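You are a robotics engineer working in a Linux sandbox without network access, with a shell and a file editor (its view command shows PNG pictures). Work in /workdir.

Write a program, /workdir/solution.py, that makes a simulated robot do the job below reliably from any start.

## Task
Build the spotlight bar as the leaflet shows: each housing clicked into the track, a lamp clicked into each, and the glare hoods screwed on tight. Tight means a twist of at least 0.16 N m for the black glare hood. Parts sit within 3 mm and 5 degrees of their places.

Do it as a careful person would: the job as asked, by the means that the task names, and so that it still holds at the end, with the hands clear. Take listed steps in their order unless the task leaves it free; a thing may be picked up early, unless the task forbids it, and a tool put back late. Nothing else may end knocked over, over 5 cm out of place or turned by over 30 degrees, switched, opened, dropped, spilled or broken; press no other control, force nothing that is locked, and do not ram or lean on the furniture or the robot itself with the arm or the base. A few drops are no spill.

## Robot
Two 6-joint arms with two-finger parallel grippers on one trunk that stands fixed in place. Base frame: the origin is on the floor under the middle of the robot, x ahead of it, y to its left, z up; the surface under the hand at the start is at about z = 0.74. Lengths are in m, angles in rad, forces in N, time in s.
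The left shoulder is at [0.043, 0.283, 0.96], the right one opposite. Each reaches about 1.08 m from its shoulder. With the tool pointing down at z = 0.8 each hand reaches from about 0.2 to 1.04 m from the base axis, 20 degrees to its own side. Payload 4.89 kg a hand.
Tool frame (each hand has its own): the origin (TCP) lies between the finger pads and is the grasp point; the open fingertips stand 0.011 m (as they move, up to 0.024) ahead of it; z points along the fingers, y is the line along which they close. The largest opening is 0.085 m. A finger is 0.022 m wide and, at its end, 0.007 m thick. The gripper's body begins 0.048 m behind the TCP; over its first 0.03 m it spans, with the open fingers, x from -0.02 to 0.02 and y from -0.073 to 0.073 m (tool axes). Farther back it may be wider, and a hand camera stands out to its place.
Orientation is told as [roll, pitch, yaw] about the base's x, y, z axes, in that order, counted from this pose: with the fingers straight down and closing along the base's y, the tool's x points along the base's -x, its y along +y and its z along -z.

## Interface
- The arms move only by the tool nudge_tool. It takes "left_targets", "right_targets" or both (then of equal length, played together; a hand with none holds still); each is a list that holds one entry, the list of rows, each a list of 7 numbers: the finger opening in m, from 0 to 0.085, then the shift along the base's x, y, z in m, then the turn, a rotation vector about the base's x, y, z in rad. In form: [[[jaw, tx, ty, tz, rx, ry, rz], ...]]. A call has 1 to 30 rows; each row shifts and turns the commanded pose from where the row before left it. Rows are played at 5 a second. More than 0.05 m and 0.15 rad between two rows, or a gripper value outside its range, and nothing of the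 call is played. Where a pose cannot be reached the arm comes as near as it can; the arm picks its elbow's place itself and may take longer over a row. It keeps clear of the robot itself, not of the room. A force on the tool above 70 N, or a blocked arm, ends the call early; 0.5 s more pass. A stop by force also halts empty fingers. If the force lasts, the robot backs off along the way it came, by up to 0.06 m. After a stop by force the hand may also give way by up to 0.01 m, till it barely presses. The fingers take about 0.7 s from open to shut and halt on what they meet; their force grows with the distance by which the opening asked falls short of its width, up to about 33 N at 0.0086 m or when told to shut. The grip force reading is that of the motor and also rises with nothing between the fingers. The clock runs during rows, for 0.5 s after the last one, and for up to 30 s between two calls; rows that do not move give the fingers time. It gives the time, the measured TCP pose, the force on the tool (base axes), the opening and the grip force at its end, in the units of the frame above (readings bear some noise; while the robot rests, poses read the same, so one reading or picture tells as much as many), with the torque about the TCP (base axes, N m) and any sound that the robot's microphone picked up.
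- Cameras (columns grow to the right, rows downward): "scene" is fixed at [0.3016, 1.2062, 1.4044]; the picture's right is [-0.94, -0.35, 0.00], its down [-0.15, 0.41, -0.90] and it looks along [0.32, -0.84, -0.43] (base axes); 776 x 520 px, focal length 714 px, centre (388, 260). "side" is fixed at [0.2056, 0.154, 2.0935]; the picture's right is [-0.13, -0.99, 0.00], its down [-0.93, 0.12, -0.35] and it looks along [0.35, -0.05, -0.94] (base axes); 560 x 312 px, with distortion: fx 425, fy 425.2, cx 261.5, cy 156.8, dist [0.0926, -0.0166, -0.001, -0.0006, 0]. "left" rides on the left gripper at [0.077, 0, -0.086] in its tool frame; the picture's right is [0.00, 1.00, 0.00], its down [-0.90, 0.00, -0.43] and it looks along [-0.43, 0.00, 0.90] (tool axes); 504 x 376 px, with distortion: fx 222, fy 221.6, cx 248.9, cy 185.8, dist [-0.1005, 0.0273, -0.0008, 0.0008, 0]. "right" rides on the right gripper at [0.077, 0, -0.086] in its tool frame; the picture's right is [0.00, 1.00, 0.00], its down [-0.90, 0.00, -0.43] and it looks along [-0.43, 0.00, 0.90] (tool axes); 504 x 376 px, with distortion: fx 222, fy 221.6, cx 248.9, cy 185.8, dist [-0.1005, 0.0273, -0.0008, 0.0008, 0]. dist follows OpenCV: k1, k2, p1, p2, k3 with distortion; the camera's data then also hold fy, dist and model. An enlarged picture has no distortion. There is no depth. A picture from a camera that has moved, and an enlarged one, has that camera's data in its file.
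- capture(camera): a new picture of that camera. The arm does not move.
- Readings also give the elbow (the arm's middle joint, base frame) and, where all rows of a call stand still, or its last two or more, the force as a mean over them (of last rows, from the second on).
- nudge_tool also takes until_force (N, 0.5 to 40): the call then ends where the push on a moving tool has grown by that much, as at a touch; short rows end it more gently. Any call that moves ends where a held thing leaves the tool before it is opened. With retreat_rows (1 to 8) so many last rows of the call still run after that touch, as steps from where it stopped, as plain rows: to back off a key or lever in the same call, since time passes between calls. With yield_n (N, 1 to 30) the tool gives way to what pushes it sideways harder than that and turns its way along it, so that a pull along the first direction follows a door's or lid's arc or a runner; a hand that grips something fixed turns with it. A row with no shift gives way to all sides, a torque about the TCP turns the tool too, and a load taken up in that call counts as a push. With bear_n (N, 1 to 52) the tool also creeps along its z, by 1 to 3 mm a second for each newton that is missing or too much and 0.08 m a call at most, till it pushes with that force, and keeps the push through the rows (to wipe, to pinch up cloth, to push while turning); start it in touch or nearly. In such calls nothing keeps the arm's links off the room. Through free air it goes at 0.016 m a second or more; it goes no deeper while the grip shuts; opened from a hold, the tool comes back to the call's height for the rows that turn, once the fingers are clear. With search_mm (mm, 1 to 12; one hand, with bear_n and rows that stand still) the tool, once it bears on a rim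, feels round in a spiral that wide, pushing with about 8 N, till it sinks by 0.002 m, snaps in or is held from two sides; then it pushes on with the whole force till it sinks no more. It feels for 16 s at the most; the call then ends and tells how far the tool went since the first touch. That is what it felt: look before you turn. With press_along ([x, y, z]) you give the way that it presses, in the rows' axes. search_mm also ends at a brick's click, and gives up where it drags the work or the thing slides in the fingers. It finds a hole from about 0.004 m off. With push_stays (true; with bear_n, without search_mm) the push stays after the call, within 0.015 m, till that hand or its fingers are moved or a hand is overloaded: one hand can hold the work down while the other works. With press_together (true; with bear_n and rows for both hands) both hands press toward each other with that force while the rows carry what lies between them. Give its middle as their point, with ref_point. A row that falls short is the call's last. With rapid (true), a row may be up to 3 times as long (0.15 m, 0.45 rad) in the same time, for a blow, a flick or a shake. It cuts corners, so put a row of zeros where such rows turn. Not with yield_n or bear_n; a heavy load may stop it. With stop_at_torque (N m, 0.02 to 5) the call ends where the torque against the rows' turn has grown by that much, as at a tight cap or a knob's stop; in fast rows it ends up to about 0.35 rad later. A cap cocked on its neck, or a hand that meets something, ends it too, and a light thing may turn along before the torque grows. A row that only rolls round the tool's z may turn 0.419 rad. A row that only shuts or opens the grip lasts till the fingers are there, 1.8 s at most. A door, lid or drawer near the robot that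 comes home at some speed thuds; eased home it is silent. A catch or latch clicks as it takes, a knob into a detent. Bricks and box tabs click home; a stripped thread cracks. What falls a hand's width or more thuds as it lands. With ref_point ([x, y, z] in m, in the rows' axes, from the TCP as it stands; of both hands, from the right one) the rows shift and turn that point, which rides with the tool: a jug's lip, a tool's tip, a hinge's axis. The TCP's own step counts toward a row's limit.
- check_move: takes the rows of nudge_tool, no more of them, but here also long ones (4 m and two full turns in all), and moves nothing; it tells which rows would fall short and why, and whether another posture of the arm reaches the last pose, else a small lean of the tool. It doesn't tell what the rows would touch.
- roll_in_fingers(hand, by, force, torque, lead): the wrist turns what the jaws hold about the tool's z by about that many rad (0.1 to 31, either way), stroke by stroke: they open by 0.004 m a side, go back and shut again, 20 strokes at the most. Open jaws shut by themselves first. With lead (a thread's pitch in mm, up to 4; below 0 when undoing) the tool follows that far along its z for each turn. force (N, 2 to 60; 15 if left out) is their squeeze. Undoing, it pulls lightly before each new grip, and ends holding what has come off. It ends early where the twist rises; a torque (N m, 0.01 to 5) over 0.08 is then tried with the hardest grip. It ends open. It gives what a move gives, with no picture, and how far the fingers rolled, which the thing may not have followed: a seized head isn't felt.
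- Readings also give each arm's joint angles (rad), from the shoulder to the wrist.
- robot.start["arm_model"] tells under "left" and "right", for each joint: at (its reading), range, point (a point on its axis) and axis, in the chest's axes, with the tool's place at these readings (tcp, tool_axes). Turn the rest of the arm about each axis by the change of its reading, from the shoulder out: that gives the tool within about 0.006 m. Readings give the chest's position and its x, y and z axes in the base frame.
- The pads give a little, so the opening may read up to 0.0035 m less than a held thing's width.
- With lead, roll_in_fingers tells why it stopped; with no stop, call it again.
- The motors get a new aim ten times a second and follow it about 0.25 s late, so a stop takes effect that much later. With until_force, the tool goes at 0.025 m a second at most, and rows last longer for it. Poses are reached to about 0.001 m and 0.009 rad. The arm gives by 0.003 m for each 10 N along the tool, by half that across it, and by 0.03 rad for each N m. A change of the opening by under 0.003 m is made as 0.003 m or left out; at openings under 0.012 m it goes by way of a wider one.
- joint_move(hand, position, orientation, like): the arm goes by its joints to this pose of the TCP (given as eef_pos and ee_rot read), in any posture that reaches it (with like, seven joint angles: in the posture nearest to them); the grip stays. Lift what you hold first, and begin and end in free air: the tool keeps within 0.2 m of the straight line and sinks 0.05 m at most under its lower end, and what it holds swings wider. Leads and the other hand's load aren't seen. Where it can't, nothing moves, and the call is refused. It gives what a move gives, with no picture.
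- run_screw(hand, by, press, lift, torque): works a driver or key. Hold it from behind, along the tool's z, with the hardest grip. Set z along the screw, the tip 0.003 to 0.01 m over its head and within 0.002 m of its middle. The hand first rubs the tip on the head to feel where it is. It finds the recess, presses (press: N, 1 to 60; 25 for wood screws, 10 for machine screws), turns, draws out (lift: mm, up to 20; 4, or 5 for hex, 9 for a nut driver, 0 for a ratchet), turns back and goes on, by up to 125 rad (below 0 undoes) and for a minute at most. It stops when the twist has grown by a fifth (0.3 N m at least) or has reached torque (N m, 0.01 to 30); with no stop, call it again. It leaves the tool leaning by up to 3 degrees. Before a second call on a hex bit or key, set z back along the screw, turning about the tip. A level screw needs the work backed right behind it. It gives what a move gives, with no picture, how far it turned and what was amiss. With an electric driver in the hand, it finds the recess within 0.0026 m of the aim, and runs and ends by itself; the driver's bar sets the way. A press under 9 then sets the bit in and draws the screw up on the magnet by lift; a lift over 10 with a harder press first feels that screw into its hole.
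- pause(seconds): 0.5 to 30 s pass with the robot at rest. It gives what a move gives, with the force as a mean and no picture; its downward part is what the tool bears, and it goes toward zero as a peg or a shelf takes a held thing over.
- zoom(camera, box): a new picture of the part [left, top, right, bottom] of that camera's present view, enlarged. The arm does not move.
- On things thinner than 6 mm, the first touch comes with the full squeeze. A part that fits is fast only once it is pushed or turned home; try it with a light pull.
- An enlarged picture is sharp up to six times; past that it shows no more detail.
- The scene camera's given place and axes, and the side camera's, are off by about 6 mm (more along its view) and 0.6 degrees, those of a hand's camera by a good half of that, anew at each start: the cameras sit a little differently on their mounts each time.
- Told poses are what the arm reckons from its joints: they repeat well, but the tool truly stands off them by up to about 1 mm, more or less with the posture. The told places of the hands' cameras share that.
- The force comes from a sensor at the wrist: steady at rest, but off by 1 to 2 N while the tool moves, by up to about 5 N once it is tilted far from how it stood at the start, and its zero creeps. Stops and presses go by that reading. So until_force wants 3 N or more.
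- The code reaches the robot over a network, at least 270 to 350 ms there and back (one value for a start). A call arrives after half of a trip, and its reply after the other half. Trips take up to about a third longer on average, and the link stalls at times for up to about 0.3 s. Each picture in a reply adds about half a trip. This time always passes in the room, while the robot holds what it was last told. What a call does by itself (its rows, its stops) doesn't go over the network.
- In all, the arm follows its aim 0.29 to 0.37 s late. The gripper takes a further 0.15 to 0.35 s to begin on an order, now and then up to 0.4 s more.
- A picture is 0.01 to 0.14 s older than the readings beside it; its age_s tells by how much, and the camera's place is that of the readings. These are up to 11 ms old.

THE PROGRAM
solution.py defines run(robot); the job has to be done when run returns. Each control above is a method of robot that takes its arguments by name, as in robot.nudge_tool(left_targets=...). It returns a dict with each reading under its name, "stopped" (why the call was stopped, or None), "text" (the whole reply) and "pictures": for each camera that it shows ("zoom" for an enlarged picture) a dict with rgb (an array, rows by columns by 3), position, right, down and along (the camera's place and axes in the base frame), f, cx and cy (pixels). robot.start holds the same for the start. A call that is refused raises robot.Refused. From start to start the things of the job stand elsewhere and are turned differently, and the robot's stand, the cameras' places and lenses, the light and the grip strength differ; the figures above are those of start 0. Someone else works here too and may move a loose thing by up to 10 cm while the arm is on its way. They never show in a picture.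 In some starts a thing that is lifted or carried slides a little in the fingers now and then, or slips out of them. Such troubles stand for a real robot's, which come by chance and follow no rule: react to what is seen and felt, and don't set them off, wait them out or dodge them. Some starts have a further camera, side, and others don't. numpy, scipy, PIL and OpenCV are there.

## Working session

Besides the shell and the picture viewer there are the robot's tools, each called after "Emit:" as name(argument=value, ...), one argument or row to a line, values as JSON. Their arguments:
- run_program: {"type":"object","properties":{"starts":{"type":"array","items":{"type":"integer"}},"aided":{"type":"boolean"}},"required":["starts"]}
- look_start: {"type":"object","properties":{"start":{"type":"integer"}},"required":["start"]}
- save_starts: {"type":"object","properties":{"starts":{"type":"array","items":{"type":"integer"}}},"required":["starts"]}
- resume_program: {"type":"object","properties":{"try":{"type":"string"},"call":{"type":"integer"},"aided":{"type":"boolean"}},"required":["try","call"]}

Start 0 reads:
clock: 0.0
left_eef_pos: [0.5114, 0.2296, 1.0716]
left_ee_rot: [-0.001, 0.002, 0.0]
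left_contact_force: [0.0, 0.0, 0.0]
left_torque: [0.0, 0.0, 0.0]
left_width: 0.0853
left_finger_force: 0.1
left_joint angles: [0.12, -0.033, 0.0, 1.787, 1.752, 1.569, 0.12]
left_elbow: [0.0453, 0.4149, 1.3849]
right_eef_pos: [0.517, -0.2155, 1.0749]
right_ee_rot: [0.0, 0.0, 0.002]
right_contact_force: [0.0, 0.0, 0.0]
right_torque: [0.0, 0.0, 0.0]
right_width: 0.0853
right_finger_force: 0.0
right_joint angles: [0.15, -0.009, 0.0, 1.754, 1.745, 1.571, 0.147]
right_elbow: [0.0552, -0.4142, 1.3849]
chest position: [0.0001, -0.0, 0.96]
chest axes: [[1.0, 0.0, 0.0], [0.0, 1.0, 0.0], [0.0, 0.0, 1.0]]
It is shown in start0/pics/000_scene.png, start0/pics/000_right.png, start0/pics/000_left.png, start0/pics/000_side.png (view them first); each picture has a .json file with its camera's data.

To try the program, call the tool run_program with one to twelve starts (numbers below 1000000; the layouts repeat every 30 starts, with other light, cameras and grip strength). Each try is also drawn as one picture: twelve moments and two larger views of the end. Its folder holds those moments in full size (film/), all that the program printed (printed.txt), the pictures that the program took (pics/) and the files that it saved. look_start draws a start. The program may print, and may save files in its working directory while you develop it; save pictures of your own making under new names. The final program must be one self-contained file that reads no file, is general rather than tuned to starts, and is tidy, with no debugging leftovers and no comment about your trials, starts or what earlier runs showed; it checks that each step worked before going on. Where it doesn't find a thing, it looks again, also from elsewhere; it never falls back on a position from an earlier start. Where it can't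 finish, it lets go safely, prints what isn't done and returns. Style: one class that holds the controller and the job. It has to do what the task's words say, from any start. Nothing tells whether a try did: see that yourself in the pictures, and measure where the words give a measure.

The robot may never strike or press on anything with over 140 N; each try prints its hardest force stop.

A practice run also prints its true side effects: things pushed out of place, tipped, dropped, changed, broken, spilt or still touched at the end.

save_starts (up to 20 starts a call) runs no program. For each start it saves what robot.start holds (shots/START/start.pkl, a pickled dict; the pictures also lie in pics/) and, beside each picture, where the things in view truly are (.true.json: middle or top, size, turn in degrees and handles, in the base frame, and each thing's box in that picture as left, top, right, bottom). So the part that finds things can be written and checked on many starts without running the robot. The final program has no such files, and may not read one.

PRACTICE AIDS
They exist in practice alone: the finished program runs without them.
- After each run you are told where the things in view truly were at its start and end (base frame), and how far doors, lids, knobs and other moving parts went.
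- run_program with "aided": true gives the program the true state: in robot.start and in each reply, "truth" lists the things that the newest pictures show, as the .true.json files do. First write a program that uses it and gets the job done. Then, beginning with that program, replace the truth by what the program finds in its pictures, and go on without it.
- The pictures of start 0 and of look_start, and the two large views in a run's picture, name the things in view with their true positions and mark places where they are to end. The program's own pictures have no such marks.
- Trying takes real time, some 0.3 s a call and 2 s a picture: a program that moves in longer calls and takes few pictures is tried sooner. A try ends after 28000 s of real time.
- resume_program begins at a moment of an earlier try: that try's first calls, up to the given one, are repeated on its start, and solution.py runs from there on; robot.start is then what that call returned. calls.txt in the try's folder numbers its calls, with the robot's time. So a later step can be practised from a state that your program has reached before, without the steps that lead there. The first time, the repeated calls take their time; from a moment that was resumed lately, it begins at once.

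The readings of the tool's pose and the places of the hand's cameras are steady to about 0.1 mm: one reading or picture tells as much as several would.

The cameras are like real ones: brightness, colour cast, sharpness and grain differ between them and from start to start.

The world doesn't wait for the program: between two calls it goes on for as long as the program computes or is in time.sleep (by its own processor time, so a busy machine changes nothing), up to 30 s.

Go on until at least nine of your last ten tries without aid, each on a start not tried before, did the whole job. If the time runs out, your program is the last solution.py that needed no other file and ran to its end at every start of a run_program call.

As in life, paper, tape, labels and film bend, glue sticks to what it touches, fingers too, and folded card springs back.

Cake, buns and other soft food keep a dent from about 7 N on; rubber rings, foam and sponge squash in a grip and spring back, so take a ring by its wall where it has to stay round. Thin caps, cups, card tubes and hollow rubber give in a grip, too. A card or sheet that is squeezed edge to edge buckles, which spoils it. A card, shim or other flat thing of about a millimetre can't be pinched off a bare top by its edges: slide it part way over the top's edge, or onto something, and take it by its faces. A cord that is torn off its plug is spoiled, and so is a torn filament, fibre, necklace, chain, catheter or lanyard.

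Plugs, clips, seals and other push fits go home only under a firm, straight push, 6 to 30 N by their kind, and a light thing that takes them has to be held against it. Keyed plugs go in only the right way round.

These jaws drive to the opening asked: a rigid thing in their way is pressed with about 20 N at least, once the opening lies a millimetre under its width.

```bash
cd /workdir; ls -laR . | head -50; cat start0/pics/*.json; nproc; free -g; python3 -V
```

```text
.:
total 16
drwxr-xr-x  4 agent agent 4096 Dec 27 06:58 .
drwxr-xr-x 22 root  root  4096 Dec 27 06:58 ..
drwxr-xr-x  2 agent agent 4096 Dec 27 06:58 pics
drwxr-xr-x  3 agent agent 4096 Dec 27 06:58 start0

./pics:
total 8
drwxr-xr-x 2 agent agent 4096 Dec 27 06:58 .
drwxr-xr-x 4 agent agent 4096 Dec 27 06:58 ..

./start0:
total 12
drwxr-xr-x 3 agent agent 4096 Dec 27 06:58 .
drwxr-xr-x 4 agent agent 4096 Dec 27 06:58 ..
drwxr-xr-x 2 agent agent 4096 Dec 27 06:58 pics

./start0/pics:
total 1376
drwxr-xr-x 2 agent agent   4096 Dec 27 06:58 .
drwxr-xr-x 3 agent agent   4096 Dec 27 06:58 ..
-rw-r--r-- 1 agent agent    274 Jan  1  1970 000_left.json
-rw-r--r-- 1 agent agent 249971 Jan  1  1970 000_left.png
-rw-r--r-- 1 agent agent    271 Jan  1  1970 000_right.json
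-rw-r--r-- 1 agent agent 231180 Jan  1  1970 000_right.png
-rw-r--r-- 1 agent agent    196 Jan  1  1970 000_scene.json
-rw-r--r-- 1 agent agent 631439 Jan  1  1970 000_scene.png
-rw-r--r-- 1 agent agent    276 Jan  1  1970 000_side.json
-rw-r--r-- 1 agent agent 262107 Jan  1  1970 000_side.png
{"position": [0.4337, 0.2289, 1.1576], "right": [-0.0009, 1.0, -0.0023], "down": [0.903, 0.0018, 0.4295], "along": [0.4295, -0.0016, -0.903], "f": 222.0, "cx": 248.9, "cy": 185.8, "fy": 221.6, "dist": [-0.1005, 0.0273, -0.0008, 0.0008, 0], "model": "radial", "age_s": 0.043}{"position": [0.4398, -0.2155, 1.1601], "right": [-0.003, 1.0, 0.0], "down": [0.9021, 0.0027, 0.4317], "along": [0.4317, 0.0013, -0.9021], "f": 222.0, "cx": 248.9, "cy": 185.8, "fy": 221.6, "dist": [-0.1005, 0.0273, -0.0008, 0.0008, 0], "model": "radial", "age_s": 0.033}{"position": [0.3016, 1.2062, 1.4044], "right": [-0.937, -0.3494, 0.0], "down": [-0.151, 0.4051, -0.9017], "along": [0.315, -0.8449, -0.4323], "f": 714.3, "cx": 388.0, "cy": 260.0, "age_s": 0.115}{"position": [0.2056, 0.154, 2.0935], "right": [-0.1332, -0.9911, 0.0], "down": [-0.9288, 0.1248, -0.349], "along": [0.3459, -0.0465, -0.9371], "f": 425.0, "cx": 261.5, "cy": 156.8, "fy": 425.2, "dist": [0.0926, -0.0166, -0.001, -0.0006, 0], "model": "radial", "age_s": 0.091}2
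               total        used        free      shared  buff/cache   available
Mem:               3           0           3           0           0           3
Swap:              0           0           0
Python 3.13.15
```

View /workdir/start0/pics/000_scene.png

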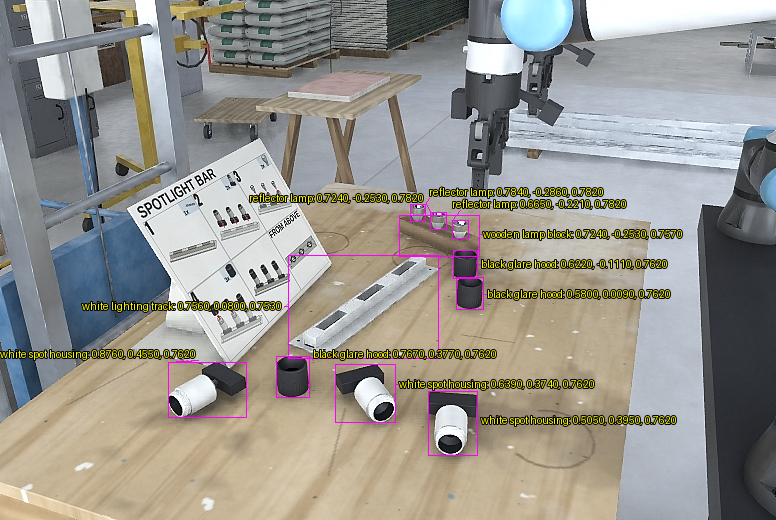

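View /workdir/start0/pics/000_right.png

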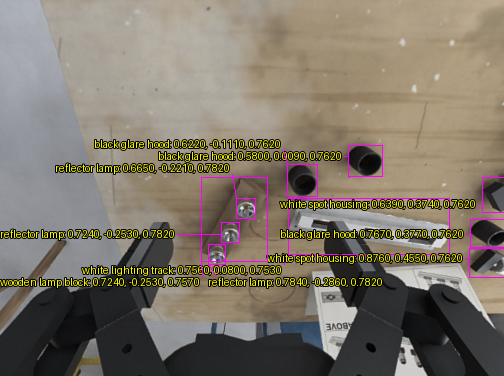

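View /workdir/start0/pics/000_left.png

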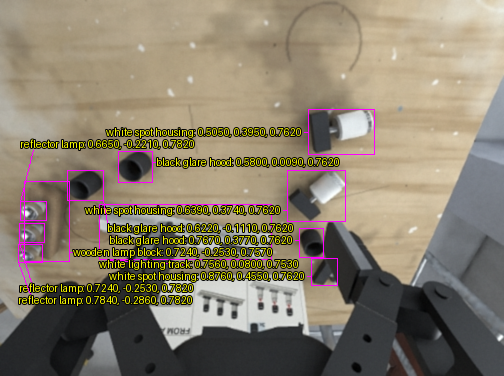

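View /workdir/start0/pics/000_side.png

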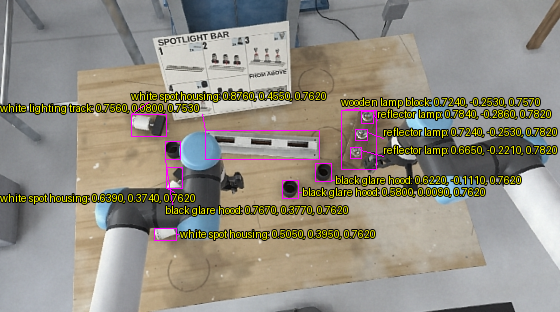

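Emit:
save_starts(
  starts=[0,1,2,3,4,5,6,7,8,9,10,11,12,13,14,15,16,17,18,19],
)

```text
shots/0: start.pkl, pics/000_scene.true.json, pics/000_right.true.json, pics/000_left.true.json, pics/000_side.true.json
shots/1: start.pkl, pics/000_scene.true.json, pics/000_right.true.json, pics/000_left.true.json, pics/000_side.true.json
shots/2: start.pkl, pics/000_scene.true.json, pics/000_right.true.json, pics/000_left.true.json, pics/000_side.true.json
shots/3: start.pkl, pics/000_scene.true.json, pics/000_right.true.json, pics/000_left.true.json, pics/000_side.true.json
shots/4: start.pkl, pics/000_scene.true.json, pics/000_right.true.json, pics/000_left.true.json, pics/000_side.true.json
shots/5: start.pkl, pics/000_scene.true.json, pics/000_right.true.json, pics/000_left.true.json, pics/000_side.true.json
shots/6: start.pkl, pics/000_scene.true.json, pics/000_right.true.json, pics/000_left.true.json, pics/000_side.true.json
shots/7: start.pkl, pics/000_scene.true.json, pics/000_right.true.json, pics/000_left.true.json, pics/000_side.true.json
shots/8: start.pkl, pics/000_scene.true.json, pics/000_right.true.json, pics/000_left.true.json, pics/000_side.true.json
shots/9: start.pkl, pics/000_scene.true.json, pics/000_right.true.json, pics/000_left.true.json, pics/000_side.true.json
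shots/10: start.pkl, pics/000_scene.true.json, pics/000_right.true.json, pics/000_left.true.json, pics/000_side.true.json
shots/11: start.pkl, pics/000_scene.true.json, pics/000_right.true.json, pics/000_left.true.json, pics/000_side.true.json
shots/12: start.pkl, pics/000_scene.true.json, pics/000_right.true.json, pics/000_left.true.json, pics/000_side.true.json
shots/13: start.pkl, pics/000_scene.true.json, pics/000_right.true.json, pics/000_left.true.json, pics/000_side.true.json
shots/14: start.pkl, pics/000_scene.true.json, pics/000_right.true.json, pics/000_left.true.json, pics/000_side.true.json
shots/15: start.pkl, pics/000_scene.true.json, pics/000_right.true.json, pics/000_left.true.json, pics/000_side.true.json
shots/16: start.pkl, pics/000_scene.true.json, pics/000_right.true.json, pics/000_left.true.json, pics/000_side.true.json
shots/17: start.pkl, pics/000_scene.true.json, pics/000_right.true.json, pics/000_left.true.json, pics/000_side.true.json
shots/18: start.pkl, pics/000_scene.true.json, pics/000_right.true.json, pics/000_left.true.json, pics/000_side.true.json
shots/19: start.pkl, pics/000_scene.true.json, pics/000_right.true.json, pics/000_left.true.json, pics/000_side.true.json
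```

```bash
cd /workdir; ls -R shots | head -30; cat shots/0/pics/*scene*.true.json; pip list 2>/dev/null
```

```text
shots:
0
1
10
11
12
13
14
15
16
17
18
19
2
3
4
5
6
7
8
9

shots/0:
pics
start.pkl

shots/0/pics:
000_left.json
000_left.png
000_left.true.json
{"time_s": 0.0, "things": [{"name": "white lighting track", "centre": [0.756, 0.08, 0.753], "size": [0.4, 0.08, 0.026], "yaw": 79.0, "tilt": 0, "foot_top_z": [0.74, 0.766], "box": [288, 255, 438, 358]}, {"name": "white spot housing", "centre": [0.505, 0.395, 0.762], "size": [0.07, 0.045, 0.104], "yaw": -166.0, "tilt": 90, "foot_top_z": [0.74, 0.785], "box": [428, 391, 477, 455]}, {"name": "white spot housing", "centre": [0.876, 0.455, 0.762], "size": [0.07, 0.045, 0.104], "yaw": 162.0, "tilt": 90, "foot_top_z": [0.74, 0.785], "box": [168, 362, 246, 417]}, {"name": "white spot housing", "centre": [0.639, 0.374, 0.762], "size": [0.07, 0.045, 0.104], "yaw": -135.0, "tilt": 90, "foot_top_z": [0.74, 0.785], "box": [335, 364, 395, 422]}, {"name": "reflector lamp", "centre": [0.665, -0.221, 0.782], "size": [0.035, 0.035, 0.046], "yaw": -118.0, "tilt": 0, "foot_top_z": [0.759, 0.806], "box": [452, 220, 468, 238]}, {"name": "reflector lamp", "centre": [0.724, -0.253, 0.782], "size": [0.035, 0.035, 0.046], "yaw": -118.0, "tilt": 0, "foot_top_z": [0.759, 0.806], "box": [430, 212, 446, 229]}, {"name": "reflector lamp", "centre": [0.784, -0.286, 0.782], "size": [0.035, 0.035, 0.046], "yaw": -118.0, "tilt": 0, "foot_top_z": [0.759, 0.806], "box": [410, 204, 425, 221]}, {"name": "black glare hood", "centre": [0.767, 0.377, 0.762], "size": [0.049, 0.049, 0.045], "yaw": -146.0, "tilt": 0, "foot_top_z": [0.74, 0.785], "box": [276, 356, 309, 397]}, {"name": "black glare hood", "centre": [0.58, 0.009, 0.762], "size": [0.049, 0.049,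 0.045], "yaw": 132.0, "tilt": 0, "foot_top_z": [0.74, 0.785], "box": [456, 277, 483, 309]}, {"name": "black glare hood", "centre": [0.622, -0.111, 0.762], "size": [0.049, 0.049, 0.045], "yaw": 90.0, "tilt": 0, "foot_top_z": [0.74, 0.785], "box": [453, 250, 477, 278]}, {"name": "wooden lamp block", "centre": [0.724, -0.253, 0.757], "size": [0.06, 0.2, 0.034], "yaw": -118.0, "tilt": 0, "foot_top_z": [0.74, 0.774], "box": [399, 215, 479, 256]}]}
```

Emit:
save_starts(
  starts=[20,21,22,23,24,25,26,27,28,29],
)

```text
shots/20: start.pkl, pics/000_scene.true.json, pics/000_right.true.json, pics/000_left.true.json, pics/000_side.true.json
shots/21: start.pkl, pics/000_scene.true.json, pics/000_right.true.json, pics/000_left.true.json, pics/000_side.true.json
shots/22: start.pkl, pics/000_scene.true.json, pics/000_right.true.json, pics/000_left.true.json, pics/000_side.true.json
shots/23: start.pkl, pics/000_scene.true.json, pics/000_right.true.json, pics/000_left.true.json, pics/000_side.true.json
shots/24: start.pkl, pics/000_scene.true.json, pics/000_right.true.json, pics/000_left.true.json, pics/000_side.true.json
shots/25: start.pkl, pics/000_scene.true.json, pics/000_right.true.json, pics/000_left.true.json, pics/000_side.true.json
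shots/26: start.pkl, pics/000_scene.true.json, pics/000_right.true.json, pics/000_left.true.json, pics/000_side.true.json
shots/27: start.pkl, pics/000_scene.true.json, pics/000_right.true.json, pics/000_left.true.json, pics/000_side.true.json
shots/28: start.pkl, pics/000_scene.true.json, pics/000_right.true.json, pics/000_left.true.json, pics/000_side.true.json
shots/29: start.pkl, pics/000_scene.true.json, pics/000_right.true.json, pics/000_left.true.json, pics/000_side.true.json
```

```bash
cd /workdir; python3 -c "
import pickle,numpy as np,cv2,scipy,PIL
print(np.__version__,cv2.__version__,scipy.__version__)
d=pickle.load(open('shots/0/start.pkl','rb'))
for k,v in d.items():
    if k=='pictures':
        for c,p in v.items(): print(c,{a:(b.shape if a=='rgb' else b) for a,b in p.items()})
    else: print(k,v)
"; python3 -c "import matplotlib" ; python3 -c "import torch"; python3 -c "import sklearn"; which gcc g++
```

```text
2.3.5 4.12.0 1.16.1
stopped None
text clock: 0.0
left_eef_pos: [0.5114, 0.2296, 1.0716]
left_ee_rot: [-0.001, 0.002, 0.0]
left_contact_force: [0.0, 0.0, 0.0]
left_torque: [0.0, 0.0, 0.0]
left_width: 0.0853
left_finger_force: 0.1
left_joint angles: [0.12, -0.033, 0.0, 1.787, 1.752, 1.569, 0.12]
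left_elbow: [0.0453, 0.4149, 1.3849]
right_eef_pos: [0.517, -0.2155, 1.0749]
right_ee_rot: [0.0, 0.0, 0.002]
right_contact_force: [0.0, 0.0, 0.0]
right_torque: [0.0, 0.0, 0.0]
right_width: 0.0853
right_finger_force: 0.0
right_joint angles: [0.15, -0.009, 0.0, 1.754, 1.745, 1.571, 0.147]
right_elbow: [0.0552, -0.4142, 1.3849]
chest position: [0.0001, -0.0, 0.96]
chest axes: [[1.0, 0.0, 0.0], [0.0, 1.0, 0.0], [0.0, 0.0, 1.0]]
clock 0.0
left_eef_pos [0.5114, 0.2296, 1.0716]
left_ee_rot [-0.001, 0.002, 0.0]
left_contact_force [0.0, 0.0, 0.0]
left_torque [0.0, 0.0, 0.0]
left_width 0.0853
left_finger_force 0.1
left_joint angles [0.12, -0.033, 0.0, 1.787, 1.752, 1.569, 0.12]
left_elbow [0.0453, 0.4149, 1.3849]
right_eef_pos [0.517, -0.2155, 1.0749]
right_ee_rot [0.0, 0.0, 0.002]
right_contact_force [0.0, 0.0, 0.0]
right_torque [0.0, 0.0, 0.0]
right_width 0.0853
right_finger_force 0.0
right_joint angles [0.15, -0.009, 0.0, 1.754, 1.745, 1.571, 0.147]
right_elbow [0.0552, -0.4142, 1.3849]
chest position [0.0001, -0.0, 0.96]
chest axes [[1.0, 0.0, 0.0], [0.0, 1.0, 0.0], [0.0, 0.0, 1.0]]
scene {'position': array([0.3016, 1.2062, 1.4044]), 'right': array([-0.937 , -0.3494,  0.    ]), 'down': array([-0.151 ,  0.4051, -0.9017]), 'along': array([ 0.315 , -0.8449, -0.4323]), 'f': 714.3, 'cx': 388.0, 'cy': 260.0, 'age_s': 0.115, 'rgb': (520, 776, 3)}
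right {'position': array([ 0.4398, -0.2155,  1.1601]), 'right': array([-0.003,  1.   ,  0.   ]), 'down': array([0.9021, 0.0027, 0.4317]), 'along': array([ 0.4317,  0.0013, -0.9021]), 'f': 222.0, 'cx': 248.9, 'cy': 185.8, 'fy': 221.6, 'dist': array([-0.1005,  0.0273, -0.0008,  0.0008,  0.    ]), 'model': 'radial', 'age_s': 0.033, 'rgb': (376, 504, 3)}
left {'position': array([0.4337, 0.2289, 1.1576]), 'right': array([-9.0e-04,  1.0e+00, -2.3e-03]), 'down': array([0.903 , 0.0018, 0.4295]), 'along': array([ 0.4295, -0.0016, -0.903 ]), 'f': 222.0, 'cx': 248.9, 'cy': 185.8, 'fy': 221.6, 'dist': array([-0.1005,  0.0273, -0.0008,  0.0008,  0.    ]), 'model': 'radial', 'age_s': 0.043, 'rgb': (376, 504, 3)}
side {'position': array([0.2056, 0.154 , 2.0935]), 'right': array([-0.1332, -0.9911,  0.    ]), 'down': array([-0.9288,  0.1248, -0.349 ]), 'along': array([ 0.3459, -0.0465, -0.9371]), 'f': 425.0, 'cx': 261.5, 'cy': 156.8, 'fy': 425.2, 'dist': array([ 0.0926, -0.0166, -0.001 , -0.0006,  0.    ]), 'model': 'radial', 'age_s': 0.091, 'rgb': (312, 560, 3)}
arm_model {'left': {'at': [0.12078, -0.03316, 0.0, 1.78634, 1.75179, 1.56835, 0.12095], 'range': [[-2.96706, 2.96706], [-1.65806, 1.95477], [0.0, 0.0], [0.03491, 2.86234], [-1.15192, 4.76475], [-2.96706, 2.96706], [-3.05433, 3.05433]], 'point': [[0.06, 0.42, 0.0], [0.0434, 0.283, 0.0], [0.0434, 0.283, 0.0], [0.0452, 0.4147, 0.4248], [0.4278, 0.3683, 0.3536], [0.4125, 0.2422, 0.3536], [0.5116, 0.2299, 0.2535]], 'axis': [[0.0, 0.0, -1.0], [0.1206, 0.9927, 0.0], [0.0, 0.0, 0.0], [0.1206, 0.9927, 0.0], [-0.1206, -0.9927, 0.0], [0.9927, -0.1206, -0.0015], [0.0018, 0.0023, 1.0]], 'slides': [False, False, False, False, False, False, False], 'tcp': [0.5114, 0.2296, 0.1115], 'tool_axes': [[-1.0, -0.0001, 0.0018], [-0.0001, 1.0, -0.0023],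 [-0.0018, -0.0023, -1.0]]}, 'right': {'at': [0.14957, -0.00838, 0.0, 1.75388, 1.74603, 1.5708, 0.14713], 'range': [[-2.96706, 2.96706], [-1.65806, 1.95477], [0.0, 0.0], [0.03491, 2.86234], [-1.15192, 4.76475], [-2.96706, 2.96706], [-3.05433, 3.05433]], 'point': [[0.06, -0.42, 0.0], [0.0394, -0.2835, 0.0], [0.0394, -0.2835, 0.0], [0.0554, -0.4136, 0.425], [0.4371, -0.3561, 0.3568], [0.4182, -0.2305, 0.3568], [0.5172, -0.2156, 0.2569]], 'axis': [[0.0, 0.0, 1.0], [-0.149, 0.9888, 0.0], [0.0, 0.0, 0.0], [-0.149, 0.9888, 0.0], [0.149, -0.9888, 0.0], [-0.9888, -0.149, -0.0005], [0.0005, 0.0001, -1.0]], 'slides': [False, False, False, False, False, False, False], 'tcp': [0.5172, -0.2156, 0.1148], 'tool_axes': [[-1.0, -0.0024, -0.0005], [-0.0024, 1.0, 0.0001], [0.0005, 0.0001, -1.0]]}}Traceback (most recent call last):
  File "<string>", line 1, in <module>
    import matplotlib
ModuleNotFoundError: No module named 'matplotlib'
Traceback (most recent call last):
  File "<string>", line 1, in <module>
    import torch
ModuleNotFoundError: No module named 'torch'
Traceback (most recent call last):
  File "<string>", line 1, in <module>
    import sklearn
ModuleNotFoundError: No module named 'sklearn'
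which: no gcc in (/usr/local/sbin:/usr/local/bin:/usr/sbin:/usr/bin:/sbin:/bin)
which: no g++ in (/usr/local/sbin:/usr/local/bin:/usr/sbin:/usr/bin:/sbin:/bin)
```

```bash
cd /workdir; mkdir -p tmp; cat > tmp/ov.py <<'E'
import pickle,numpy as np,cv2,json,glob
from PIL import Image
for s in range(30):
    d=pickle.load(open(f'shots/{s}/start.pkl','rb'))
    th={}
    for f in glob.glob(f'shots/{s}/pics/*.true.json'):
        for t in json.load(open(f))['things']:
            th[(t['name'],tuple(t['centre']))]=t
    print('---',s,list(d['pictures']),d['left_eef_pos'],d['right_eef_pos'],d['chest position'], np.round(d['pictures']['scene']['position'],2), d['pictures']['scene']['f'],d['pictures']['left']['f'],d['pictures']['left']['rgb'].shape)
    for k in sorted(th):
        t=th[k]; print('   ',t['name'],t['centre'],t['size'],t['yaw'],t['tilt'],t['foot_top_z'])
E
python3 tmp/ov.py > tmp/ov.txt; head -130 tmp/ov.txt; grep -- --- tmp/ov.txt
```

```text
--- 0 ['scene', 'right', 'left', 'side'] [0.5114, 0.2296, 1.0716] [0.517, -0.2155, 1.0749] [0.0001, -0.0, 0.96] [0.3  1.21 1.4 ] 714.3 222.0 (376, 504, 3)
    black glare hood [0.58, 0.009, 0.762] [0.049, 0.049, 0.045] 132.0 0 [0.74, 0.785]
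    black glare hood [0.622, -0.111, 0.762] [0.049, 0.049, 0.045] 90.0 0 [0.74, 0.785]
    black glare hood [0.767, 0.377, 0.762] [0.049, 0.049, 0.045] -146.0 0 [0.74, 0.785]
    reflector lamp [0.665, -0.221, 0.782] [0.035, 0.035, 0.046] -118.0 0 [0.759, 0.806]
    reflector lamp [0.724, -0.253, 0.782] [0.035, 0.035, 0.046] -118.0 0 [0.759, 0.806]
    reflector lamp [0.784, -0.286, 0.782] [0.035, 0.035, 0.046] -118.0 0 [0.759, 0.806]
    white lighting track [0.756, 0.08, 0.753] [0.4, 0.08, 0.026] 79.0 0 [0.74, 0.766]
    white spot housing [0.505, 0.395, 0.762] [0.07, 0.045, 0.104] -166.0 90 [0.74, 0.785]
    white spot housing [0.639, 0.374, 0.762] [0.07, 0.045, 0.104] -135.0 90 [0.74, 0.785]
    white spot housing [0.876, 0.455, 0.762] [0.07, 0.045, 0.104] 162.0 90 [0.74, 0.785]
    wooden lamp block [0.724, -0.253, 0.757] [0.06, 0.2, 0.034] -118.0 0 [0.74, 0.774]
--- 1 ['scene', 'right', 'left', 'side'] [0.5831, 0.1525, 1.0008] [0.5166, -0.3558, 1.033] [0.0002, 0.0001, 0.96] [0.37 0.91 1.14] 714.3 222.0 (376, 504, 3)
    black glare hood [0.502, -0.218, 0.762] [0.049, 0.049, 0.045] 14.0 0 [0.74, 0.785]
    black glare hood [0.56, -0.106, 0.762] [0.049, 0.049, 0.045] 98.0 0 [0.74, 0.785]
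    black glare hood [0.834, -0.057, 0.762] [0.049, 0.049, 0.045] -160.0 0 [0.74, 0.785]
    reflector lamp [0.524, -0.401, 0.782] [0.035, 0.035, 0.046] -66.0 0 [0.759, 0.806]
    reflector lamp [0.586, -0.374, 0.782] [0.035, 0.035, 0.046] -66.0 0 [0.759, 0.806]
    reflector lamp [0.648, -0.346, 0.782] [0.035, 0.035, 0.046] -66.0 0 [0.759, 0.806]
    white lighting track [0.72, -0.079, 0.753] [0.4, 0.08, 0.026] -85.0 0 [0.74, 0.766]
    white spot housing [0.592, 0.081, 0.762] [0.07, 0.045, 0.104] 35.0 90 [0.74, 0.785]
    white spot housing [0.807, 0.337, 0.762] [0.07, 0.045, 0.104] 135.0 90 [0.74, 0.785]
    white spot housing [0.927, 0.185, 0.762] [0.07, 0.045, 0.104] 21.0 90 [0.74, 0.785]
    wooden lamp block [0.586, -0.374, 0.757] [0.06, 0.2, 0.034] -66.0 0 [0.74, 0.774]
--- 2 ['scene', 'right', 'left', 'side'] [0.5219, 0.2031, 1.0189] [0.6406, -0.333, 1.0708] [-0.0001, 0.0, 0.96] [ 0.2  -0.82  1.05] 714.3 222.0 (376, 504, 3)
    black glare hood [0.481, 0.045, 0.762] [0.049, 0.049, 0.045] -13.0 0 [0.74, 0.785]
    black glare hood [0.646, -0.1, 0.762] [0.049, 0.049, 0.045] -163.0 0 [0.74, 0.785]
    black glare hood [0.771, -0.322, 0.762] [0.049, 0.049, 0.045] -42.0 0 [0.74, 0.785]
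    reflector lamp [0.506, -0.266, 0.782] [0.035, 0.035, 0.046] -93.0 0 [0.759, 0.806]
    reflector lamp [0.574, -0.27, 0.782] [0.035, 0.035, 0.046] -93.0 0 [0.759, 0.806]
    reflector lamp [0.642, -0.273, 0.782] [0.035, 0.035, 0.046] -93.0 0 [0.759, 0.806]
    white lighting track [0.771, 0.019, 0.753] [0.4, 0.08, 0.026] -89.0 0 [0.74, 0.766]
    white spot housing [0.435, 0.209, 0.762] [0.07, 0.045, 0.104] -11.0 90 [0.74, 0.785]
    white spot housing [0.619, 0.06, 0.762] [0.07, 0.045, 0.104] -37.0 90 [0.74, 0.785]
    white spot housing [0.657, 0.297, 0.762] [0.07, 0.045, 0.104] -170.0 90 [0.74, 0.785]
    wooden lamp block [0.574, -0.27, 0.757] [0.06, 0.2, 0.034] -93.0 0 [0.74, 0.774]
--- 3 ['scene', 'right', 'left', 'side'] [0.636, 0.0562, 0.9908] [0.6179, -0.446, 1.0191] [-0.0001, -0.0, 0.96] [ 0.04 -0.67  1.22] 714.3 222.0 (376, 504, 3)
    black glare hood [0.56, -0.044, 0.762] [0.049, 0.049, 0.045] 132.0 0 [0.74, 0.785]
    black glare hood [0.571, -0.4, 0.762] [0.049, 0.049, 0.045] -9.0 0 [0.74, 0.785]
    black glare hood [0.676, -0.027, 0.762] [0.049, 0.049, 0.045] 154.0 0 [0.74, 0.785]
    leaflet [0.964, -0.09, 0.873] [0.42, 0.193, 0.265] -91.0 0 [0.74, 1.005]
    reflector lamp [0.688, -0.353, 0.782] [0.035, 0.035, 0.046] -55.0 0 [0.759, 0.806]
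    reflector lamp [0.743, -0.314, 0.782] [0.035, 0.035, 0.046] -55.0 0 [0.759, 0.806]
    reflector lamp [0.799, -0.275, 0.782] [0.035, 0.035, 0.046] -55.0 0 [0.759, 0.806]
    white lighting track [0.518, -0.156, 0.753] [0.4, 0.08, 0.026] 180.0 0 [0.74, 0.766]
    white spot housing [0.51, 0.189, 0.762] [0.07, 0.045, 0.104] -6.0 90 [0.74, 0.785]
    white spot housing [0.653, 0.299, 0.762] [0.07, 0.045, 0.104] 59.0 90 [0.74, 0.785]
    white spot housing [0.724, 0.121, 0.762] [0.07, 0.045, 0.104] 64.0 90 [0.74, 0.785]
    wooden lamp block [0.743, -0.314, 0.757] [0.06, 0.2, 0.034] -55.0 0 [0.74, 0.774]
--- 4 ['scene', 'right', 'left', 'side'] [0.6317, 0.1024, 0.995] [0.6104, -0.4243, 1.0417] [0.0, 0.0001, 0.96] [0.38 0.6  1.14] 714.3 222.0 (376, 504, 3)
    black glare hood [0.526, -0.207, 0.762] [0.049, 0.049, 0.045] 118.0 0 [0.74, 0.785]
    black glare hood [0.789, -0.255, 0.762] [0.049, 0.049, 0.045] 154.0 0 [0.74, 0.785]
    black glare hood [0.8, -0.16, 0.762] [0.049, 0.049, 0.045] 166.0 0 [0.74, 0.785]
    leaflet [0.963, -0.077, 0.873] [0.42, 0.193, 0.265] -90.0 0 [0.74, 1.005]
    reflector lamp [0.733, -0.42, 0.782] [0.035, 0.035, 0.046] -103.0 0 [0.759, 0.806]
    reflector lamp [0.799, -0.435, 0.782] [0.035, 0.035, 0.046] -103.0 0 [0.759, 0.806]
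    reflector lamp [0.865, -0.45, 0.782] [0.035, 0.035, 0.046] -103.0 0 [0.759, 0.806]
    white lighting track [0.68, -0.099, 0.753] [0.4, 0.08, 0.026] -88.0 0 [0.74, 0.766]
    white spot housing [0.432, 0.055, 0.762] [0.07, 0.045, 0.104] -167.0 90 [0.74, 0.785]
    white spot housing [0.498, 0.0, 0.762] [0.07, 0.045, 0.104] 138.0 90 [0.74, 0.785]
    white spot housing [0.807, -0.011, 0.762] [0.07, 0.045, 0.104] -180.0 90 [0.74, 0.785]
    wooden lamp block [0.799, -0.435, 0.757] [0.06, 0.2, 0.034] -103.0 0 [0.74, 0.774]
--- 5 ['scene', 'right', 'left', 'side'] [0.542, 0.1423, 1.0223] [0.6255, -0.3978, 0.9898] [0.0, 0.0, 0.9599] [0.21 1.1  1.27] 714.3 222.0 (376, 504, 3)
    black glare hood [0.506, -0.074, 0.762] [0.049, 0.049, 0.045] 101.0 0 [0.74, 0.785]
    black glare hood [0.552, 0.208, 0.762] [0.049, 0.049, 0.045] -62.0 0 [0.74, 0.785]
    black glare hood [0.778, -0.014, 0.762] [0.049, 0.049, 0.045] -47.0 0 [0.74, 0.785]
    reflector lamp [0.557, -0.323, 0.782] [0.035, 0.035, 0.046] -97.0 0 [0.759, 0.806]
    reflector lamp [0.624, -0.332, 0.782] [0.035, 0.035, 0.046] -97.0 0 [0.759, 0.806]
    reflector lamp [0.692, -0.341, 0.782] [0.035, 0.035, 0.046] -97.0 0 [0.759, 0.806]
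    white lighting track [0.673, -0.051, 0.753] [0.4, 0.08, 0.026] -88.0 0 [0.74, 0.766]
    white spot housing [0.389, 0.265, 0.762] [0.07, 0.045, 0.104] 176.0 90 [0.74, 0.785]
    white spot housing [0.733, 0.246, 0.762] [0.07, 0.045, 0.104] 118.0 90 [0.74, 0.785]
    white spot housing [0.817, 0.101, 0.762] [0.07, 0.045, 0.104] 138.0 90 [0.74, 0.785]
    wooden lamp block [0.624, -0.332, 0.757] [0.06, 0.2, 0.034] -97.0 0 [0.74, 0.774]
--- 6 ['scene', 'right', 'left', 'side'] [0.6493, 0.273, 0.9992] [0.5011, -0.2514, 1.0823] [0.0001, 0.0001, 0.9601] [0.16 0.79 1.23] 687.4 222.0 (376, 504, 3)
    black glare hood [0.498, 0.35, 0.762] [0.049, 0.049, 0.045] 167.0 0 [0.74, 0.785]
    black glare hood [0.568, -0.242, 0.762] [0.049, 0.049, 0.045] -123.0 0 [0.74, 0.785]
    black glare hood [0.578, 0.286, 0.762] [0.049, 0.049, 0.045] -137.0 0 [0.74, 0.785]
    reflector lamp [0.666, -0.282, 0.782] [0.035, 0.035, 0.046] -92.0 0 [0.759, 0.806]
    reflector lamp [0.734, -0.284, 0.782] [0.035, 0.035, 0.046] -92.0 0 [0.759, 0.806]
    reflector lamp [0.802, -0.286, 0.782] [0.035, 0.035, 0.046] -92.0 0 [0.759, 0.806]
    white lighting track [0.751, 0.015, 0.753] [0.4, 0.08, 0.026] -84.0 0 [0.74, 0.766]
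    white spot housing [0.561, 0.092, 0.762] [0.07, 0.045, 0.104] -72.0 90 [0.74, 0.785]
    white spot housing [0.741, 0.43, 0.762] [0.07, 0.045, 0.104] 58.0 90 [0.74, 0.785]
    white spot housing [0.81, 0.293, 0.762] [0.07, 0.045, 0.104] -72.0 90 [0.74, 0.785]
    wooden lamp block [0.734, -0.284, 0.757] [0.06, 0.2, 0.034] -92.0 0 [0.74, 0.774]
--- 7 ['scene', 'right', 'left', 'side'] [0.5454, 0.1286, 0.9954] [0.6139, -0.472, 1.0315] [-0.0001, 0.0002, 0.96] [0.09 0.54 1.07] 714.3 222.0 (376, 504, 3)
    black glare hood [0.577, 0.145, 0.762] [0.049, 0.049, 0.045] 74.0 0 [0.74, 0.785]
    black glare hood [0.581, -0.007, 0.762] [0.049, 0.049, 0.045] 11.0 0 [0.74, 0.785]
    black glare hood [0.715, 0.008, 0.762] [0.049, 0.049, 0.045] -130.0 0 [0.74, 0.785]
    reflector lamp [0.763, -0.316, 0.782] [0.035, 0.035, 0.046] -84.0 0 [0.759, 0.806]
    reflector lamp [0.831, -0.308, 0.782] [0.035, 0.035, 0.046] -84.0 0 [0.759, 0.806]
    reflector lamp [0.898, -0.301, 0.782] [0.035, 0.035, 0.046] -84.0 0 [0.759, 0.806]
    white lighting track [0.657, -0.144, 0.753] [0.4, 0.08, 0.026] -2.0 0 [0.74, 0.766]
    white spot housing [0.776, 0.111, 0.762] [0.07, 0.045, 0.104] 91.0 90 [0.74, 0.785]
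    white spot housing [0.845, -0.005, 0.762] [0.07, 0.045, 0.104] -146.0 90 [0.74, 0.785]
    white spot housing [0.868, 0.256, 0.762] [0.07, 0.045, 0.104] -116.0 90 [0.74, 0.785]
    wooden lamp block [0.831, -0.308, 0.757] [0.06, 0.2, 0.034] -84.0 0 [0.74, 0.774]
--- 8 ['scene', 'right', 'left', 'side'] [0.6207, 0.1536, 1.0235] [0.5938, -0.3326, 1.0425] [-0.0001, 0.0001, 0.96] [ 0.01 -0.58  1.19] 705.9 222.0 (376, 504, 3)
    black glare hood [0.471, 0.34, 0.762] [0.049, 0.049, 0.045] -58.0 0 [0.74, 0.785]
    black glare hood [0.524, -0.335, 0.762] [0.049, 0.049, 0.045] 116.0 0 [0.74, 0.785]
    black glare hood [0.772, -0.206, 0.762] [0.049, 0.049, 0.045] 110.0 0 [0.74, 0.785]
    leaflet [0.924, -0.053, 0.873] [0.42, 0.193, 0.265] -90.0 0 [0.74, 1.005]
    reflector lamp [0.635, -0.327, 0.782] [0.035, 0.035, 0.046] -100.0 0 [0.759, 0.806]
    reflector lamp [0.702, -0.34, 0.782] [0.035, 0.035, 0.046] -100.0 0 [0.759, 0.806]
    reflector lamp [0.769, -0.352, 0.782] [0.035, 0.035, 0.046] -100.0 0 [0.759, 0.806]
    white lighting track [0.659, -0.069, 0.753] [0.4, 0.08, 0.026] -89.0 0 [0.74, 0.766]
    white spot housing [0.644, 0.379, 0.762] [0.07, 0.045, 0.104] -81.0 90 [0.74, 0.785]
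    white spot housing [0.761, 0.016, 0.762] [0.07, 0.045, 0.104] 180.0 90 [0.74, 0.785]
    white spot housing [0.785, 0.242, 0.762] [0.07, 0.045, 0.104] 28.0 90 [0.74, 0.785]
    wooden lamp block [0.702, -0.34, 0.757] [0.06, 0.2, 0.034] -100.0 0 [0.74, 0.774]
--- 9 ['scene', 'right', 'left', 'side'] [0.5406, 0.1496, 1.0698] [0.5935, -0.3888, 1.0825] [0.0001, 0.0001, 0.9598] [ 0.29 -0.77  1.17] 714.3 222.0 (376, 504, 3)
    black glare hood [0.432, -0.201, 0.762] [0.049, 0.049, 0.045] -55.0 0 [0.74, 0.785]
    black glare hood [0.489, -0.079, 0.762] [0.049, 0.049, 0.045] -39.0 0 [0.74, 0.785]
    black glare hood [0.566, -0.139, 0.762] [0.049, 0.049, 0.045] 84.0 0 [0.74, 0.785]
    reflector lamp [0.608, -0.325, 0.782] [0.035, 0.035, 0.046] -105.0 0 [0.759, 0.806]
    reflector lamp [0.674, -0.342, 0.782] [0.035, 0.035, 0.046] -105.0 0 [0.759, 0.806]
    reflector lamp [0.739, -0.36, 0.782] [0.035, 0.035, 0.046] -105.0 0 [0.759, 0.806]
    white lighting track [0.729, -0.052, 0.753] [0.4, 0.08, 0.026] -111.0 0 [0.74, 0.766]
    white spot housing [0.47, 0.073, 0.762] [0.07, 0.045, 0.104] -5.0 90 [0.74, 0.785]
    white spot housing [0.528, 0.202, 0.762] [0.07, 0.045, 0.104] 169.0 90 [0.74, 0.785]
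    white spot housing [0.63, 0.328, 0.762] [0.07, 0.045, 0.104] -109.0 90 [0.74, 0.785]
    wooden lamp block [0.674, -0.342, 0.757] [0.06, 0.2, 0.034] -105.0 0 [0.74, 0.774]
--- 10 ['scene', 'right', 'left', 'side'] [0.5517, 0.0981, 1.0836] [0.6119, -0.4366, 1.0229] [-0.0002, 0.0, 0.9601] [-0.17  0.91  1.17] 714.3 222.0 (376, 504, 3)
    black glare hood [0.583, -0.012, 0.762] [0.049, 0.049, 0.045] -3.0 0 [0.74, 0.785]
    black glare hood [0.665, -0.043, 0.762] [0.049, 0.049, 0.045] 80.0 0 [0.74, 0.785]
    black glare hood [0.72, -0.187, 0.762] [0.049, 0.049, 0.045] -174.0 0 [0.74, 0.785]
    reflector lamp [0.652, -0.399, 0.782] [0.035, 0.035, 0.046] -80.0 0 [0.759, 0.806]
    reflector lamp [0.719, -0.387, 0.782] [0.035, 0.035, 0.046] -80.0 0 [0.759, 0.806]
    reflector lamp [0.787, -0.376, 0.782] [0.035, 0.035, 0.046] -80.0 0 [0.759, 0.806]
--- 0 ['scene', 'right', 'left', 'side'] [0.5114, 0.2296, 1.0716] [0.517, -0.2155, 1.0749] [0.0001, -0.0, 0.96] [0.3  1.21 1.4 ] 714.3 222.0 (376, 504, 3)
--- 1 ['scene', 'right', 'left', 'side'] [0.5831, 0.1525, 1.0008] [0.5166, -0.3558, 1.033] [0.0002, 0.0001, 0.96] [0.37 0.91 1.14] 714.3 222.0 (376, 504, 3)
--- 2 ['scene', 'right', 'left', 'side'] [0.5219, 0.2031, 1.0189] [0.6406, -0.333, 1.0708] [-0.0001, 0.0, 0.96] [ 0.2  -0.82  1.05] 714.3 222.0 (376, 504, 3)
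--- 3 ['scene', 'right', 'left', 'side'] [0.636, 0.0562, 0.9908] [0.6179, -0.446, 1.0191] [-0.0001, -0.0, 0.96] [ 0.04 -0.67  1.22] 714.3 222.0 (376, 504, 3)
--- 4 ['scene', 'right', 'left', 'side'] [0.6317, 0.1024, 0.995] [0.6104, -0.4243, 1.0417] [0.0, 0.0001, 0.96] [0.38 0.6  1.14] 714.3 222.0 (376, 504, 3)
--- 5 ['scene', 'right', 'left', 'side'] [0.542, 0.1423, 1.0223] [0.6255, -0.3978, 0.9898] [0.0, 0.0, 0.9599] [0.21 1.1  1.27] 714.3 222.0 (376, 504, 3)
--- 6 ['scene', 'right', 'left', 'side'] [0.6493, 0.273, 0.9992] [0.5011, -0.2514, 1.0823] [0.0001, 0.0001, 0.9601] [0.16 0.79 1.23] 687.4 222.0 (376, 504, 3)
--- 7 ['scene', 'right', 'left', 'side'] [0.5454, 0.1286, 0.9954] [0.6139, -0.472, 1.0315] [-0.0001, 0.0002, 0.96] [0.09 0.54 1.07] 714.3 222.0 (376, 504, 3)
--- 8 ['scene', 'right', 'left', 'side'] [0.6207, 0.1536, 1.0235] [0.5938, -0.3326, 1.0425] [-0.0001, 0.0001, 0.96] [ 0.01 -0.58  1.19] 705.9 222.0 (376, 504, 3)
--- 9 ['scene', 'right', 'left', 'side'] [0.5406, 0.1496, 1.0698] [0.5935, -0.3888, 1.0825] [0.0001, 0.0001, 0.9598] [ 0.29 -0.77  1.17] 714.3 222.0 (376, 504, 3)
--- 10 ['scene', 'right', 'left', 'side'] [0.5517, 0.0981, 1.0836] [0.6119, -0.4366, 1.0229] [-0.0002, 0.0, 0.9601] [-0.17  0.91  1.17] 714.3 222.0 (376, 504, 3)
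--- 11 ['scene', 'right', 'left', 'side'] [0.5343, 0.1696, 1.0715] [0.6835, -0.4142, 1.0174] [-0.0001, -0.0, 0.96] [0.22 0.82 1.24] 614.2 222.0 (376, 504, 3)
--- 12 ['scene', 'right', 'left', 'side'] [0.5407, 0.1484, 1.0363] [0.658, -0.2962, 1.0218] [0.0001, 0.0, 0.96] [ 0.06 -0.6   1.14] 704.1 222.0 (376, 504, 3)
--- 13 ['scene', 'right', 'left', 'side'] [0.5281, 0.1882, 1.0509] [0.6152, -0.2149, 1.0703] [0.0001, -0.0001, 0.96] [0.28 1.2  1.35] 714.3 222.0 (376, 504, 3)
--- 14 ['scene', 'right', 'left', 'side'] [0.5338, 0.1722, 1.0774] [0.5071, -0.2387, 1.0677] [0.0, 0.0001, 0.96] [0.24 0.71 1.25] 591.0 222.0 (376, 504, 3)
--- 15 ['scene', 'right', 'left', 'side'] [0.6648, 0.1922, 0.9955] [0.5824, -0.3524, 1.041] [-0.0, -0.0, 0.9599] [ 0.25 -0.82  1.19] 675.6 222.0 (376, 504, 3)
--- 16 ['scene', 'right', 'left', 'side'] [0.6225, 0.2083, 1.052] [0.6127, -0.3125, 1.035] [0.0001, 0.0002, 0.9599] [ 0.1  -0.68  1.07] 675.8 222.0 (376, 504, 3)
--- 17 ['scene', 'right', 'left', 'side'] [0.5994, 0.1852, 1.0027] [0.5933, -0.3271, 1.001] [-0.0, 0.0, 0.9601] [ 0.41 -0.81  1.19] 714.3 222.0 (376, 504, 3)
--- 18 ['scene', 'right', 'left', 'side'] [0.5818, 0.2101, 1.0783] [0.5494, -0.3023, 1.0574] [0.0001, -0.0, 0.9601] [0.29 0.93 1.13] 714.3 222.0 (376, 504, 3)
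--- 19 ['scene', 'right', 'left', 'side'] [0.5256, 0.1956, 1.0607] [0.5269, -0.3142, 1.0149] [0.0002, -0.0, 0.9601] [0.22 0.76 1.21] 699.9 222.0 (376, 504, 3)
--- 20 ['scene', 'right', 'left', 'side'] [0.5545, 0.0821, 1.0447] [0.6346, -0.4338, 1.0357] [0.0001, -0.0001, 0.9599] [ 0.08 -0.71  1.05] 714.3 222.0 (376, 504, 3)
--- 21 ['scene', 'right', 'left', 'side'] [0.5832, 0.2705, 1.0631] [0.5285, -0.1875, 1.0717] [0.0, 0.0, 0.9601] [ 0.07 -0.54  1.25] 690.5 222.0 (376, 504, 3)
--- 22 ['scene', 'right', 'left', 'side'] [0.5555, 0.076, 1.0829] [0.5829, -0.4486, 1.0104] [-0.0001, 0.0, 0.9598] [0.33 0.72 1.21] 595.4 222.0 (376, 504, 3)
--- 23 ['scene', 'right', 'left', 'side'] [0.6505, 0.3201, 1.0437] [0.6812, -0.2824, 1.0542] [0.0001, 0.0001, 0.9598] [0.38 0.99 1.06] 711.4 222.0 (376, 504, 3)
--- 24 ['scene', 'right', 'left', 'side'] [0.5558, 0.0713, 1.0464] [0.534, -0.44, 1.0789] [0.0003, 0.0001, 0.9601] [ 0.24 -0.81  1.18] 714.3 222.0 (376, 504, 3)
--- 25 ['scene', 'right', 'left', 'side'] [0.6289, 0.157, 1.0846] [0.6527, -0.4305, 1.0149] [-0.0001, 0.0001, 0.9599] [0.07 0.89 1.12] 714.3 222.0 (376, 504, 3)
--- 26 ['scene', 'right', 'left', 'side'] [0.5906, 0.2413, 1.0567] [0.6066, -0.3123, 1.004] [-0.0, 0.0001, 0.96] [0.22 0.93 1.14] 702.1 222.0 (376, 504, 3)
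--- 27 ['scene', 'right', 'left', 'side'] [0.6115, 0.2109, 1.0048] [0.6713, -0.3636, 1.0424] [-0.0, -0.0, 0.96] [ 0.18 -0.72  1.2 ] 714.3 222.0 (376, 504, 3)
--- 28 ['scene', 'right', 'left', 'side'] [0.6586, 0.3085, 1.0223] [0.5272, -0.1905, 1.0243] [0.0001, 0.0001, 0.96] [0.28 1.01 1.12] 709.6 222.0 (376, 504, 3)
--- 29 ['scene', 'right', 'left', 'side'] [0.5829, 0.1873, 0.9958] [0.6053, -0.3517, 1.0287] [-0.0002, -0.0001, 0.9602] [ 0.01 -1.15  1.22] 714.3 222.0 (376, 504, 3)
```

```bash
cd /workdir; python3 -c "
import pickle,numpy as np,cv2
ims=[]
for s in range(12):
    d=pickle.load(open(f'shots/{s}/start.pkl','rb'))
    im=cv2.resize(d['pictures']['scene']['rgb'],(640,430))
    cv2.putText(im,str(s),(5,25),0,1,(255,0,0),2)
    ims.append(im)
m=np.vstack([np.hstack(ims[i:i+3]) for i in range(0,12,3)])
cv2.imwrite('tmp/m.jpg',m[...,::-1])
"
```

```text
(no output)
```

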